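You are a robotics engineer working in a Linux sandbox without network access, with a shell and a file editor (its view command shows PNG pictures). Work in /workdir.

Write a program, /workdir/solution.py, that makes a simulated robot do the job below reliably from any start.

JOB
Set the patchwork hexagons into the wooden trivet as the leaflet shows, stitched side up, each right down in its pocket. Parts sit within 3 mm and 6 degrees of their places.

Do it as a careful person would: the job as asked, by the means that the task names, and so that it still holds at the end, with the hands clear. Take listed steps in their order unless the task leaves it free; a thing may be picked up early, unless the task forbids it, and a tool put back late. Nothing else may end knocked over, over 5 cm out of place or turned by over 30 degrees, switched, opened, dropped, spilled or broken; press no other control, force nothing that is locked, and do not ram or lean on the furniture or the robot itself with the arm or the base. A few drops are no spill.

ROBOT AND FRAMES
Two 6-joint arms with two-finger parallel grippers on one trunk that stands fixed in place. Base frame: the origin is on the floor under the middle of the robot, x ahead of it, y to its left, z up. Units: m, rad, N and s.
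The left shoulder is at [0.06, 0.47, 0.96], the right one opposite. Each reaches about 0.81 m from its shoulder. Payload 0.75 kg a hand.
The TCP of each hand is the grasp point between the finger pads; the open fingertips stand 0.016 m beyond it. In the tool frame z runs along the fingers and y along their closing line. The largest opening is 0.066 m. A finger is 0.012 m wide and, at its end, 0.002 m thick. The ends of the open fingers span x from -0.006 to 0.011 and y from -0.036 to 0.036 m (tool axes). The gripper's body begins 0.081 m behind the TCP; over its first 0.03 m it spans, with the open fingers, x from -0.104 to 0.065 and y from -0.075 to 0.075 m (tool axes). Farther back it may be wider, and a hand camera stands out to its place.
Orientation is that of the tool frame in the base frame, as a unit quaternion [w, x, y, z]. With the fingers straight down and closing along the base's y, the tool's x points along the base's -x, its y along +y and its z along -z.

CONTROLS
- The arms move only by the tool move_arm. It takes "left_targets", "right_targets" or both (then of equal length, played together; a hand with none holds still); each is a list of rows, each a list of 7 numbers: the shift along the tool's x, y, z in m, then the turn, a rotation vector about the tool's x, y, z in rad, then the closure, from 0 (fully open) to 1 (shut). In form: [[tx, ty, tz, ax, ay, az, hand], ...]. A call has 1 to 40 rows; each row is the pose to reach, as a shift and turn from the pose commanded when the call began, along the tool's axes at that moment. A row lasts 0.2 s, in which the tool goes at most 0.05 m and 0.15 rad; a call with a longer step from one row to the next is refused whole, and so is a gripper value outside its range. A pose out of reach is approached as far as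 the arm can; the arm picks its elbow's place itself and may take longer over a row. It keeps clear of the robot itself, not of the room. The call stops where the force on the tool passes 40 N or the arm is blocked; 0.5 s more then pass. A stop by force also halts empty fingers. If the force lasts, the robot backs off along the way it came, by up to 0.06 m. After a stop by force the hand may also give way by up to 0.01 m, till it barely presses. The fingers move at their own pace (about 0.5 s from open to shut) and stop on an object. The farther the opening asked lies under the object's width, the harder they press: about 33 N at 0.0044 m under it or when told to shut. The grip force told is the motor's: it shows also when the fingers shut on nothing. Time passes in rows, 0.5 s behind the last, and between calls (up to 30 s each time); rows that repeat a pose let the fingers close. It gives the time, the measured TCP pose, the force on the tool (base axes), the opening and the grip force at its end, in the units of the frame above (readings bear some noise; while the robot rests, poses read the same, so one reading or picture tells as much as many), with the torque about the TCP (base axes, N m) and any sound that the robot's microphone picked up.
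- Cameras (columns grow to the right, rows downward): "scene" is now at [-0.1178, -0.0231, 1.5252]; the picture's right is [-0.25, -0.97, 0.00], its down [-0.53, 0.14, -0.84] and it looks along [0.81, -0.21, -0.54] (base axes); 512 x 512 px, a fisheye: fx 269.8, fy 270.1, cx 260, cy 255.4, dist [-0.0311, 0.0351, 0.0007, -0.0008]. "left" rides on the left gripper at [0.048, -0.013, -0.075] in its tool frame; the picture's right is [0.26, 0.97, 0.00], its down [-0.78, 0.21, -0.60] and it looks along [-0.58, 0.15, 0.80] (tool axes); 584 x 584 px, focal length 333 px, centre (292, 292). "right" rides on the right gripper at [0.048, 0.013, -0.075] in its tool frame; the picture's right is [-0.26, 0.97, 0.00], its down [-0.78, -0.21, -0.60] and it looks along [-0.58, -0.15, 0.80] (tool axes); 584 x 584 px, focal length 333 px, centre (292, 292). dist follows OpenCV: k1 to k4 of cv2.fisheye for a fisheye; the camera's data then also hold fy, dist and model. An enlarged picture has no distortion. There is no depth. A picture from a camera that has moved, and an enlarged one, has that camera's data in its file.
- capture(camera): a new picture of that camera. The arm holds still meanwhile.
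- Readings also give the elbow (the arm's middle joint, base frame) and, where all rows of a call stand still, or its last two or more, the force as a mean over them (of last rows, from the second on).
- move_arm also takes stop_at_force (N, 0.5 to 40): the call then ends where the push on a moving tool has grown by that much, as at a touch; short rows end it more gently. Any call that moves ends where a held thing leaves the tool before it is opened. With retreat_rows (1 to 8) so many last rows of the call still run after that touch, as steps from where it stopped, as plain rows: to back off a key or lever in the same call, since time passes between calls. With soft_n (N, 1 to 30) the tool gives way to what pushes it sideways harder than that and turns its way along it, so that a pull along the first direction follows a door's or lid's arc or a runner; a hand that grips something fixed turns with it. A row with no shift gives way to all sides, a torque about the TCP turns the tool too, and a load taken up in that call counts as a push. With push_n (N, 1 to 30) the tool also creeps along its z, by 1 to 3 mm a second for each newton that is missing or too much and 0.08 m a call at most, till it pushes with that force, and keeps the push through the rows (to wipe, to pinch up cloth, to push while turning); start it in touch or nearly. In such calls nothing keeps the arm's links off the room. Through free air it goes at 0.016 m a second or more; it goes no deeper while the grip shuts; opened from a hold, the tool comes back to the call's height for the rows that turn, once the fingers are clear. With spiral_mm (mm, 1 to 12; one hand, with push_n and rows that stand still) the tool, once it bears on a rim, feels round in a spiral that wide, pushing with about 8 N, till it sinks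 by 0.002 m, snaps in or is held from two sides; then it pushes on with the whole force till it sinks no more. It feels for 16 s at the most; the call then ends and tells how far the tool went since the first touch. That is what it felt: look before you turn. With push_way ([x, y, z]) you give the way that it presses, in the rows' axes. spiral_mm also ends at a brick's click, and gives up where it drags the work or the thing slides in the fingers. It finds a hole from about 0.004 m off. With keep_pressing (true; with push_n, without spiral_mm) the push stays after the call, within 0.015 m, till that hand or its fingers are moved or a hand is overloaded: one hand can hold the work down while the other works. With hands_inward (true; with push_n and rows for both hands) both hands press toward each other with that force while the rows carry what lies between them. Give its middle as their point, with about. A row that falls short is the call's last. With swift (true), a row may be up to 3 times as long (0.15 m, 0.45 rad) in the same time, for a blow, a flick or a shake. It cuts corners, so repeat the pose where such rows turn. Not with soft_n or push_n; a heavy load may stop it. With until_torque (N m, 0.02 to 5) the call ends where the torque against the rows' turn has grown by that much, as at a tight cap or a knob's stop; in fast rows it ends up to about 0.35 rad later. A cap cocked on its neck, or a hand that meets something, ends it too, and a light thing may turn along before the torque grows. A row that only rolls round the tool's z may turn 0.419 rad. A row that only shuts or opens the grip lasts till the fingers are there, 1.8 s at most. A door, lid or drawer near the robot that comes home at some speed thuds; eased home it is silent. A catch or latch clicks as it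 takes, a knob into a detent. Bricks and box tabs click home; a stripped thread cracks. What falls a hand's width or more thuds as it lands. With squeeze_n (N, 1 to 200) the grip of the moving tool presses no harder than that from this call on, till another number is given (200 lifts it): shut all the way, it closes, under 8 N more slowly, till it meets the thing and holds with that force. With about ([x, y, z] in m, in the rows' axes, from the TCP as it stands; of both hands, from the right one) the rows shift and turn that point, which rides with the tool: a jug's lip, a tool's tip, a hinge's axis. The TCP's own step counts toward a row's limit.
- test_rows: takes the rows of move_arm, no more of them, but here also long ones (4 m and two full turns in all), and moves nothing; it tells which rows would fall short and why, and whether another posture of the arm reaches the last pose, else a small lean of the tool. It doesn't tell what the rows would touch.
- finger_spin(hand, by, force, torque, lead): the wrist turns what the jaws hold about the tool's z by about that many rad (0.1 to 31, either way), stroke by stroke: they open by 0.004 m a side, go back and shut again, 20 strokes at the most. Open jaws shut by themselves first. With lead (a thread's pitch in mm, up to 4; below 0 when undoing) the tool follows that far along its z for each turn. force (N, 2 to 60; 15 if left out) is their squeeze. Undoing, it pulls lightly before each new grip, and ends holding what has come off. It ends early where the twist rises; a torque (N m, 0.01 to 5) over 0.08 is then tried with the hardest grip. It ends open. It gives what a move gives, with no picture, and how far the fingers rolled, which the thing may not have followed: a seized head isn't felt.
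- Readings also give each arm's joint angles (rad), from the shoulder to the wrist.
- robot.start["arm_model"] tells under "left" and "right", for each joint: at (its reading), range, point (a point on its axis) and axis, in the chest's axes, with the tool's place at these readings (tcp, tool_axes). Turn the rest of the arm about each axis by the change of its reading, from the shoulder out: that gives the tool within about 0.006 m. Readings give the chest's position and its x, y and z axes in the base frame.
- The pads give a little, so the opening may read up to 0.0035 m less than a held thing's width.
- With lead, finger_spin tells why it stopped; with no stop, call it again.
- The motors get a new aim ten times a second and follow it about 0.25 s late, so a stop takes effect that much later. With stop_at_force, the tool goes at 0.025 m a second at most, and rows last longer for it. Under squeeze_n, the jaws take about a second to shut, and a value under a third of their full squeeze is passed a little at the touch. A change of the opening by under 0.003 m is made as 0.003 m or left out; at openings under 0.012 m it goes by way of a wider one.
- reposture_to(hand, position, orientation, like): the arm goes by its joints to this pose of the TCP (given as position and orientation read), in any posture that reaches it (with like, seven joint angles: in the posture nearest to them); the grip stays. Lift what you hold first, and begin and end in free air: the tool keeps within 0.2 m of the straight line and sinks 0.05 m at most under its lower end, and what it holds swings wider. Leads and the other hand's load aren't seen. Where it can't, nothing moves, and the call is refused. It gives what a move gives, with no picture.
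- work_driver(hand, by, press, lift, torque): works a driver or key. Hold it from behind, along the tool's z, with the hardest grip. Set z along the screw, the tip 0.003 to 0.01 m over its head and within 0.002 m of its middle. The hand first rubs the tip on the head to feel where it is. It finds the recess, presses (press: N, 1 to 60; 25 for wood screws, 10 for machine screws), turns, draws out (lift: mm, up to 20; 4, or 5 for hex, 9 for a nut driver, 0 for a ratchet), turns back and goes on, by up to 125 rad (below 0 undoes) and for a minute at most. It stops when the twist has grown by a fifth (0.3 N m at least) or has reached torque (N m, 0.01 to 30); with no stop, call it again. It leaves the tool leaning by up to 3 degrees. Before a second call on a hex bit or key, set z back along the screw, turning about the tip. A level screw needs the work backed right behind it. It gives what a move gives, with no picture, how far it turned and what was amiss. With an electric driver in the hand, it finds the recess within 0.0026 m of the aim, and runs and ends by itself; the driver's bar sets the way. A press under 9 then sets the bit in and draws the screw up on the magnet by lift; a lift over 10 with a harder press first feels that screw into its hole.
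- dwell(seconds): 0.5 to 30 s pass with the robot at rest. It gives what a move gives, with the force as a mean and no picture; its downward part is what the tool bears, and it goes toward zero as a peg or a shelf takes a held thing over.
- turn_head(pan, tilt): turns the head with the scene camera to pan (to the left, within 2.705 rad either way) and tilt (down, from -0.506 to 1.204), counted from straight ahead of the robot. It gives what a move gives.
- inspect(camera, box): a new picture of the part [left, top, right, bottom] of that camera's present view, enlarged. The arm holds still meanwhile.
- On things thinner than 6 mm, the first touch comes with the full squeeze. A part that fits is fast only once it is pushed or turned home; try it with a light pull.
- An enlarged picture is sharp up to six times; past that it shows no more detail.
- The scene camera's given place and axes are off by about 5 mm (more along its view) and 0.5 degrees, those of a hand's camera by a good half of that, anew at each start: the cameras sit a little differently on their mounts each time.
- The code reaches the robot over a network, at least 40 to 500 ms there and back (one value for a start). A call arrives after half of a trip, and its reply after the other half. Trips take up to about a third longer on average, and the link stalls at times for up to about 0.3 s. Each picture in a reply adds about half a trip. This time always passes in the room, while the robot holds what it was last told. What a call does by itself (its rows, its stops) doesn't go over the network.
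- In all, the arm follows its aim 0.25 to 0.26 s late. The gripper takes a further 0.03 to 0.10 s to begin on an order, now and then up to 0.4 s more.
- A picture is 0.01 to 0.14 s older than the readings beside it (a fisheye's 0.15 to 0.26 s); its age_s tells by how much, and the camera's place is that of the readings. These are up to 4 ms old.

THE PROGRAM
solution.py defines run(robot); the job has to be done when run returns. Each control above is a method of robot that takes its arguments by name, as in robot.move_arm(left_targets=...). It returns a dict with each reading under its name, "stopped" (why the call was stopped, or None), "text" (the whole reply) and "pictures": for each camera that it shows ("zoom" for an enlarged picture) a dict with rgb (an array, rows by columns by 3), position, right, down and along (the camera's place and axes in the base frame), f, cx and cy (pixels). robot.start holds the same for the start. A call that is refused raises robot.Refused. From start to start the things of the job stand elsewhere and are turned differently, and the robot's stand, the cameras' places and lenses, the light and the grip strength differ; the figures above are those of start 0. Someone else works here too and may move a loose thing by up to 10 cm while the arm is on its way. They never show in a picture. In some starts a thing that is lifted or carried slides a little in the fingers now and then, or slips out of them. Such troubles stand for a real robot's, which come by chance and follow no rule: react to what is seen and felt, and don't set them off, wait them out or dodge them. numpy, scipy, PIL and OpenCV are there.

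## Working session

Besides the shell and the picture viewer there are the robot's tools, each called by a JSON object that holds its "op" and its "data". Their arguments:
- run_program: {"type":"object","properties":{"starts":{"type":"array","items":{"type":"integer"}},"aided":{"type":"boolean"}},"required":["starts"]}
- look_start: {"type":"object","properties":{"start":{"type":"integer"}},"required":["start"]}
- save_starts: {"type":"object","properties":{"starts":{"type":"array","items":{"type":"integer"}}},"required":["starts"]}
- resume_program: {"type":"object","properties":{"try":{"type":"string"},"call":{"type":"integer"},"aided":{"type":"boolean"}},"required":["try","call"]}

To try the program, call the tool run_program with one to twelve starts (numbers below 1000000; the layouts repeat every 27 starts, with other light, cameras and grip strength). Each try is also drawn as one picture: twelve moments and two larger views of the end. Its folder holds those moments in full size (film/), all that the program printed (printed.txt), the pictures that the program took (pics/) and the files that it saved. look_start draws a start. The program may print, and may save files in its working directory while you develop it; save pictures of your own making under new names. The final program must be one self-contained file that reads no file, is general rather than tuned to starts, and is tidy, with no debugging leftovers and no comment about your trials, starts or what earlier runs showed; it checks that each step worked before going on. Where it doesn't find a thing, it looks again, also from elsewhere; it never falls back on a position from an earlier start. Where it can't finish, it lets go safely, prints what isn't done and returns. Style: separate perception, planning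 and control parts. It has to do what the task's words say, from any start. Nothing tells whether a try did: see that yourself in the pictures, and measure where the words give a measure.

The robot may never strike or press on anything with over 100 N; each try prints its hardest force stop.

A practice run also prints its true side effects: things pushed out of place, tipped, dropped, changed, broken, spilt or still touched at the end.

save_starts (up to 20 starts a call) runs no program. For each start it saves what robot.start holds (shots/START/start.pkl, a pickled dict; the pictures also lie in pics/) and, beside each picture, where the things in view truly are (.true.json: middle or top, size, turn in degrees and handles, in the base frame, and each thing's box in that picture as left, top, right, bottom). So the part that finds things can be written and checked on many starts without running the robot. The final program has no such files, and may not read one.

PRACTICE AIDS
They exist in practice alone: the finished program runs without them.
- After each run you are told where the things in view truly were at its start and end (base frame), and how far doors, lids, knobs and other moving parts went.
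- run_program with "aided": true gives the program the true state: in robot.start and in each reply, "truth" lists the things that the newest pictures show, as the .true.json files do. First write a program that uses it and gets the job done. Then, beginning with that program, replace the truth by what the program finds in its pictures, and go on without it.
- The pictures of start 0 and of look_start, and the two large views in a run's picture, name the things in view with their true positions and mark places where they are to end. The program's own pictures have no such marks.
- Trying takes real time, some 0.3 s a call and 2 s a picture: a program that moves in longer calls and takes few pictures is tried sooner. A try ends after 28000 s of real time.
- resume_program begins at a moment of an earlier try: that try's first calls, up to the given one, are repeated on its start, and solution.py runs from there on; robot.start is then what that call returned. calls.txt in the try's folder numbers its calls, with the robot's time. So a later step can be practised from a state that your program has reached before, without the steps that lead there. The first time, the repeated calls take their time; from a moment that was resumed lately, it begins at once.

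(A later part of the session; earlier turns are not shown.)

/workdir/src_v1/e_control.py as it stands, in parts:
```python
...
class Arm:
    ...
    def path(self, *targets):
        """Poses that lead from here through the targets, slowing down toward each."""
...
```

View /workdir/end41_0.png

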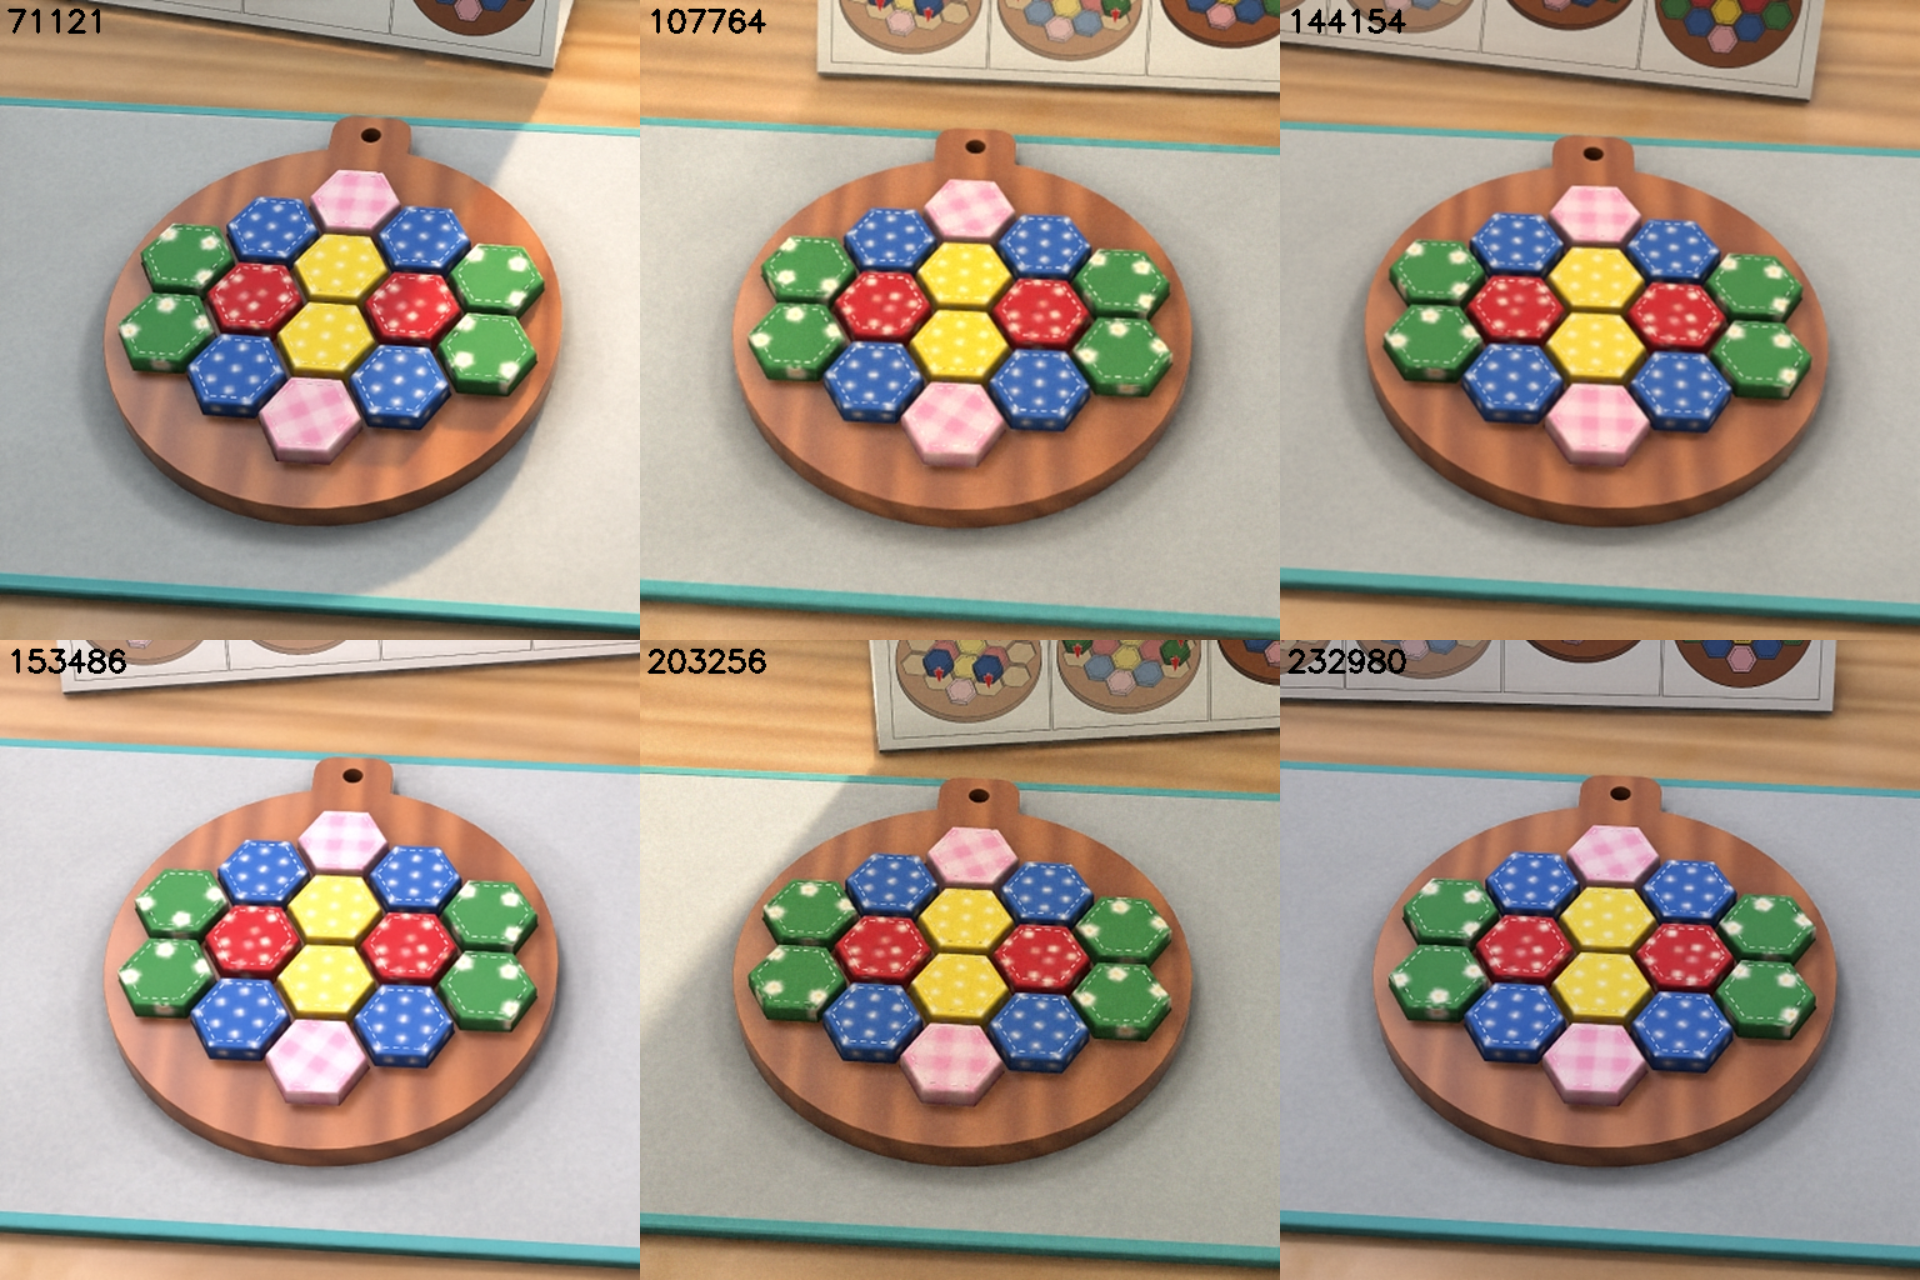

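View /workdir/end41_1.png

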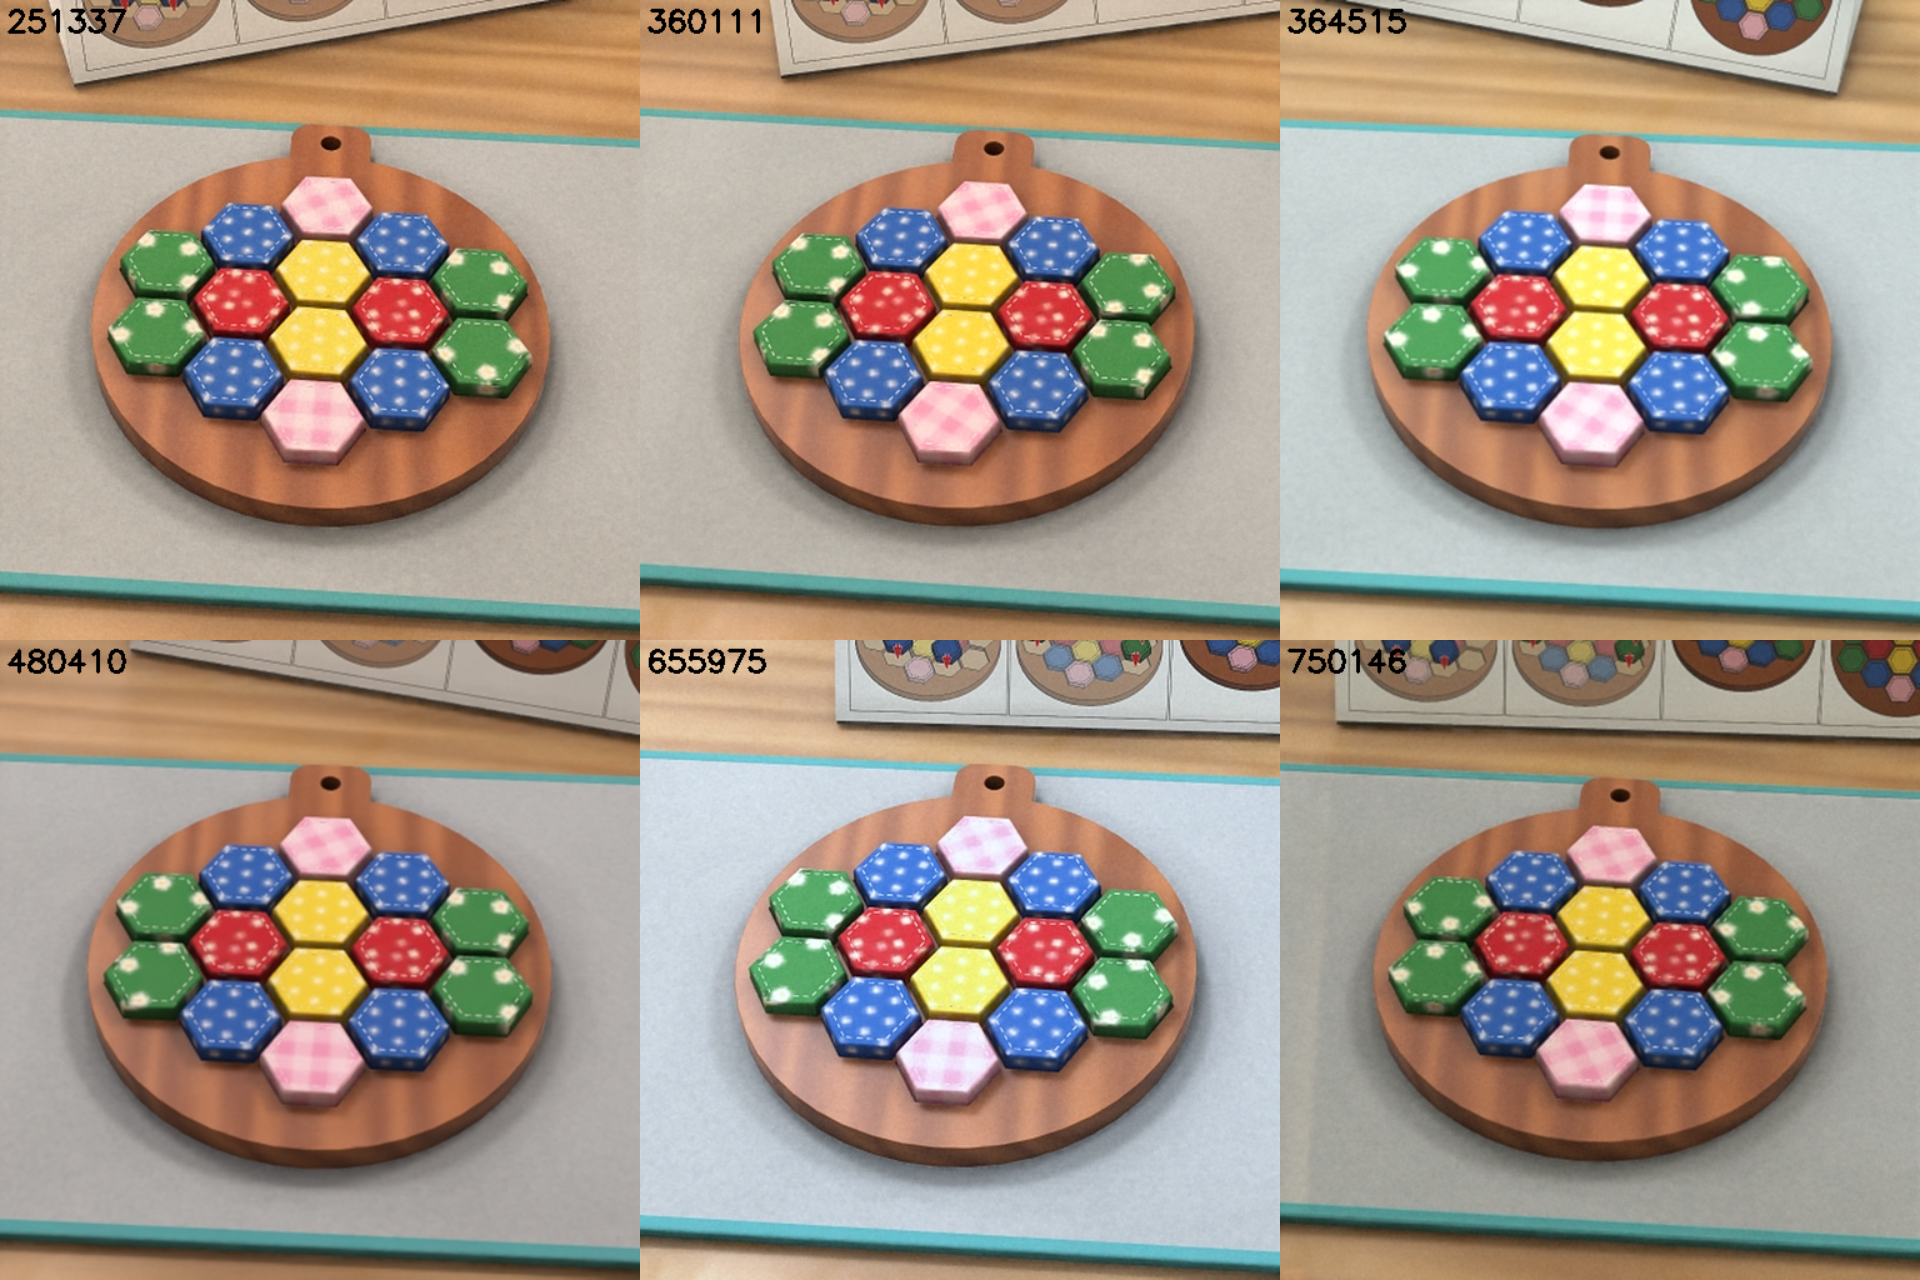

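View /workdir/runs/041_start232980/film.png

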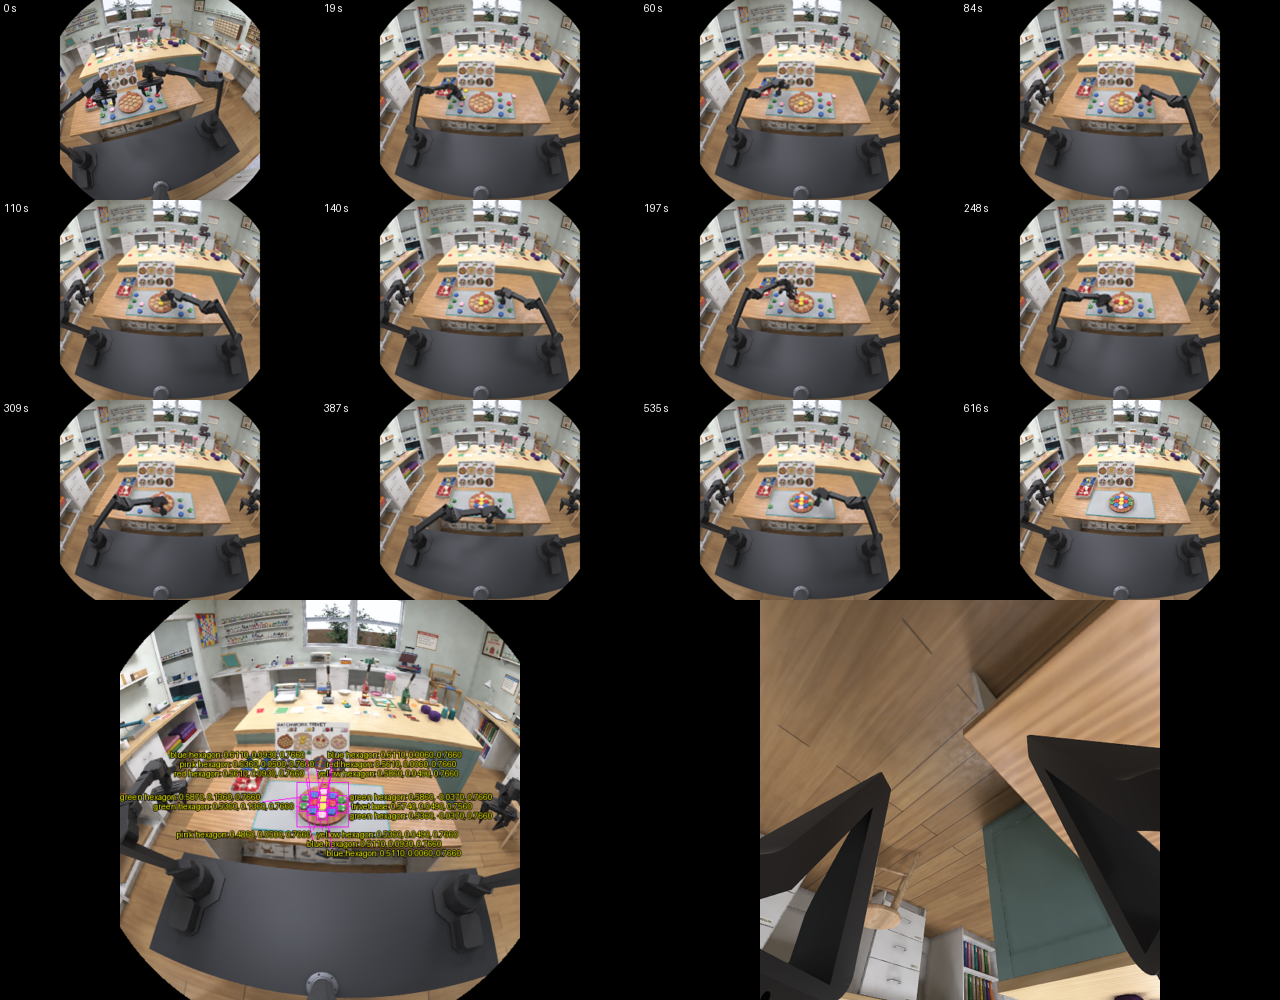

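```bash
cd /workdir; export OMP_NUM_THREADS=1; cat > m41c.py <<'E'
import glob,os,cv2,numpy as np,json,re,sys
RUN=sys.argv[1] if len(sys.argv)>1 else '041'
def segs(start,run=None):
    ps=sorted(p for p in glob.glob(f'runs/{run or RUN}_start{start}/pics/*.png') if not os.path.basename(p).startswith('000') and 'scene' not in p)
    out=[[]];prev=None
    for p in ps:
        z='zoom' in p
        if not z and prev: out.append([])
        out[-1].append(p);prev=z
    return out
if __name__=='__main__':
    rows=[]
    for d in sorted(glob.glob(f'runs/{RUN}_start*'),key=lambda d:int(d.split('start')[1])):
        s=d.split('start')[1]
        calls=[l.split() for l in open(d+'/calls.txt')]
        t=''.join({'move_arm':'m','capture':'c','inspect':'I','reposture_to':'R','turn_head':'h','dwell':'D'}[c[3]] for c in calls)
        g=re.split(r'(?<=I)(?=[^I])',t)
        S=segs(s)
        good=[S[k] for k in range(1,len(g)) if g[k].endswith('cmmcRII')]
        print(s,len(good),'extra:',[(k,g[k]) for k in range(1,len(g)) if not g[k].endswith('cmmcRII') or len(g[k])>30])
        ims=[]
        for k in (0,1,4,5):
            p=[p for p in good[k] if 'zoom' not in p][-2]
            im=cv2.imread(p)[170:420,167:417].copy()
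            cv2.putText(im,s,(5,20),0,0.6,(0,0,255),2)
            ims.append(im)
        rows.append(np.hstack(ims))
    while len(rows)%2: rows.append(rows[0]*0)
    h=len(rows)//2
    cv2.imwrite(f'stitch{RUN}.png',np.hstack([np.vstack(rows[:h]),np.vstack(rows[h:])]))
E
python m41c.py 041; head -5 runs/041_start232980/calls.txt
```

```text
1 2.6 s reposture_to
2 5.2 s reposture_to
3 6.7 s turn_head
4 6.9 s capture
5 7.3 s inspectTraceback (most recent call last):
  File "/workdir/m41c.py", line 19, in <module>
    good=[S[k] for k in range(1,len(g)) if g[k].endswith('cmmcRII')]
          ~^^^
IndexError: list index out of range
```

View /workdir/stitch041.png

```text
The path /workdir/stitch041.png does not exist. Please provide a valid path.
```

```bash
cd /workdir; ls runs/041_start71121/pics | grep png | tr '\n' ' '; echo; ls runs/032_start3003/pics | grep png | wc -l; df -h /workdir; du -sh runs
```

```text
000_left.png 000_right.png 000_scene.png 005_scene.png 006_zoom.png 008_left.png 011_left.png 016_left.png 020_left.png 022_left.png 025_left.png 028_left.png 031_zoom.png 032_zoom.png 035_left.png 037_left.png 044_left.png 048_left.png 050_left.png 053_left.png 056_left.png 059_zoom.png 060_zoom.png 063_right.png 065_right.png 070_right.png 074_right.png 076_right.png 079_right.png 082_right.png 085_zoom.png 086_zoom.png 088_left.png 091_left.png 096_left.png 103_left.png 107_left.png 109_left.png 112_left.png 115_left.png 117_zoom.png 118_zoom.png 121_left.png 123_left.png 129_left.png 133_left.png 135_left.png 137_left.png 141_left.png 143_zoom.png 144_zoom.png 147_scene.png 148_zoom.png 149_zoom.png 151_right.png 155_right.png 157_right.png 159_right.png 164_right.png 167_right.png 169_right.png 172_right.png 175_right.png 178_scene.png 179_zoom.png 180_zoom.png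 182_left.png 184_left.png 190_left.png 193_left.png 195_left.png 198_left.png 201_left.png 203_zoom.png 204_zoom.png 206_left.png 209_left.png 213_left.png 216_left.png 219_left.png 221_left.png 224_left.png 226_zoom.png 227_zoom.png 230_left.png 233_right.png 235_right.png 239_right.png 243_right.png 245_right.png 247_right.png 250_right.png 253_zoom.png 254_zoom.png 256_left.png 258_left.png 263_left.png 267_left.png 269_left.png 271_left.png 274_left.png 276_zoom.png 277_zoom.png 280_left.png 282_left.png 285_zoom.png 286_zoom.png 288_left.png 290_left.png 296_left.png 299_left.png 301_left.png 303_left.png 305_left.png 307_left.png 310_left.png 313_left.png 315_zoom.png 316_zoom.png 318_left.png 320_left.png 324_left.png 331_left.png 334_left.png 336_left.png 338_left.png 340_left.png 344_left.png 346_zoom.png 347_zoom.png 349_right.png 351_right.png 355_right.png 358_right.png 361_right.png 363_right.png 366_right.png 368_zoom.png 369_zoom.png 371_left.png 373_left.png 377_left.png 381_left.png 383_left.png 385_left.png 388_left.png 390_zoom.png 391_zoom.png 
150
Filesystem      Size  Used Avail Use% Mounted on
/dev/vda        252G  5.7G   76G   7% /
4.1G	runs
```

```bash
cd /workdir; export OMP_NUM_THREADS=1; cat > m41c.py <<'E'
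import glob,os,cv2,numpy as np,json,re,sys
def segs(d):
    ps=sorted(p for p in glob.glob(d+'/pics/*.png') if not os.path.basename(p).startswith('000'))
    calls=[l.split() for l in open(d+'/calls.txt')]
    t=''.join({'move_arm':'m','capture':'c','inspect':'I','reposture_to':'R','turn_head':'h','dwell':'D'}[c[3]] for c in calls)
    assert len(ps)==t.count('c')+t.count('I'),(d,len(ps),t.count('c')+t.count('I'))
    out=[];it=iter(ps)
    for g in re.split(r'(?<=I)(?=[^I])',t):
        out.append((g,[next(it) for ch in g if ch in 'cI']))
    return out
if __name__=='__main__':
    RUN=sys.argv[1]
    rows=[]
    for d in sorted(glob.glob(f'runs/{RUN}_start*'),key=lambda d:int(d.split('start')[1])):
        s=d.split('start')[1]
        S=segs(d)
        good=[p for g,p in S[1:] if g.endswith('cmmcRII')]
        print(s,len(good),'extra:',[(k,g) for k,(g,p) in enumerate(S) if k and (not g.endswith('cmmcRII') or len(g)>27)])
        ims=[]
        for k in (0,1,4,5):
            p=[p for p in good[k] if 'zoom' not in p][-2]
            im=cv2.imread(p)[170:420,167:417].copy()
            cv2.putText(im,s,(5,20),0,0.6,(0,0,255),2)
            ims.append(im)
        rows.append(np.hstack(ims))
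    while len(rows)%2: rows.append(rows[0]*0)
    h=len(rows)//2
    cv2.imwrite(f'stitch{RUN}.png',np.hstack([np.vstack(rows[:h]),np.vstack(rows[h:])]))
E
python m41c.py 041
```

```text
71121 13 extra: [(6, 'hcII'), (7, 'RcRRcmcmcmmmcmmcmcmcmmcRhcII'), (12, 'RcmcmRII'), (13, 'RcmcmmmmcmmcmcmcmcmcmcmmcRII'), (14, 'RcmcmmmcmmmmmcmmcmcmcmcmmcRII')]
107764 14 extra: [(1, 'RcmcmmmcmmmmmcmmcmcmcmcmmcRII'), (3, 'RcmcmmmcmmmmmcmmmmmcmmcmcmcmmcRII'), (11, 'RcmcmmmcmmmmmcmmmmmmcmmcmcmcmcmmcRII')]
144154 14 extra: [(2, 'RcmcmmmcmmcmmmmRII'), (7, 'RcmcmmmcmmcmmmmRII'), (12, 'RcRRcRRcmcmmmcmmmmmmcmmcmmmmmRII'), (15, 'RcmcmmmcmmmmmcmmcmcmcmcmmcRII')]
153486 14 extra: [(4, 'RcmcmmmcmmcmmmmRII'), (7, 'RcmcmmmcmmmmmcmmcmcmcmcmmcRII'), (15, 'RcRII')]
203256 14 extra: [(4, 'RcmcmmmcmmcmmmmmRII'), (7, 'RcRRcmcmmmcmmmmmcmmcmmmmmRII'), (11, 'RcmcmmmcmmmmmcmmmmmcmmcmcmcmcmcmmcRII')]
232980 14 extra: [(4, 'RcmcmmmcmmcmmmmRII'), (5, 'RcmcmmmmcmmmmmcmmcmcmcmmcRII'), (7, 'RcmcmmmmcmmmmmcmmcmcmcmmcRII'), (10, 'RcmcmmmcmmmmmcmmmmmcmmcmcmcmmcRII')]
251337 14 extra: [(3, 'RcmcmmmcmmmmmmmRII'), (8, 'RcmcmmmmcmmmmmcmmcmcmcmmcRII'), (12, 'RcmcmmmcmmmmmcmmmmmcmmcmcmcmmcRII')]
360111 14 extra: [(4, 'RcmcmmmcmmcmmmmmmRII')]
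364515 14 extra: [(2, 'RcmcmmmcmmcmcmcmcmcmcmmI'), (3, 'mcmmmmRII'), (10, 'RcmcmmmcmmmmmcmmcmcmcmcmmcRII'), (13, 'RcmcmmmmcmmmmmcmmcmcmcmcmmcRII'), (16, 'RcmcmRII')]
480410 14 extra: [(14, 'RcmcmmmcmmcmmmmRII')]
655975 14 extra: [(4, 'RcmcmmmcmmcmmmmRII')]
750146 14 extra: [(4, 'RcRRcmcmmmcmmcmmmmmRII'), (9, 'RcmcmRII'), (11, 'RcRRcmcmmmcmmmmmmcmmcmcmcmmcRII')]
```

```bash
cd /workdir; export OMP_NUM_THREADS=1; cat > m41d.py <<'E'
import sys; from m41c import *
def row(ps,tag,n=6,size=325):
    ims=[]
    for p in ps[:n]+[None]*(n-len(ps)):
        im=np.zeros((size,size,3),np.uint8) if p is None else cv2.resize(cv2.imread(p),(size,size),interpolation=cv2.INTER_AREA)
        if p: cv2.putText(im,f'{tag} '+os.path.basename(p),(5,20),0,0.55,(0,0,255),2)
        ims.append(im)
    return np.hstack(ims)
def around(run,s,k,n=6):
    S=segs(f'runs/{run}_start{s}')
    before=[p for p in S[k-1][1] if 'zoom' in p][0]
    hand=[p for p in S[k][1] if 'zoom' not in p]
    after=[p for p in S[k][1] if 'zoom' in p][0]
    hand=hand if len(hand)<=n-2 else hand[:1]+hand[-(n-3):]
    return row([before]+hand+[None]*(n-2-len(hand))+[after],s,n)
if __name__=='__main__':
    run=sys.argv[1]
    cv2.imwrite('extra.png',np.vstack([around(run,*map(int,a.split(':'))) for a in sys.argv[2:]]))
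E
python m41d.py 041 251337:3 364515:2 364515:3 71121:6 71121:7
```

```text
(no output)
```

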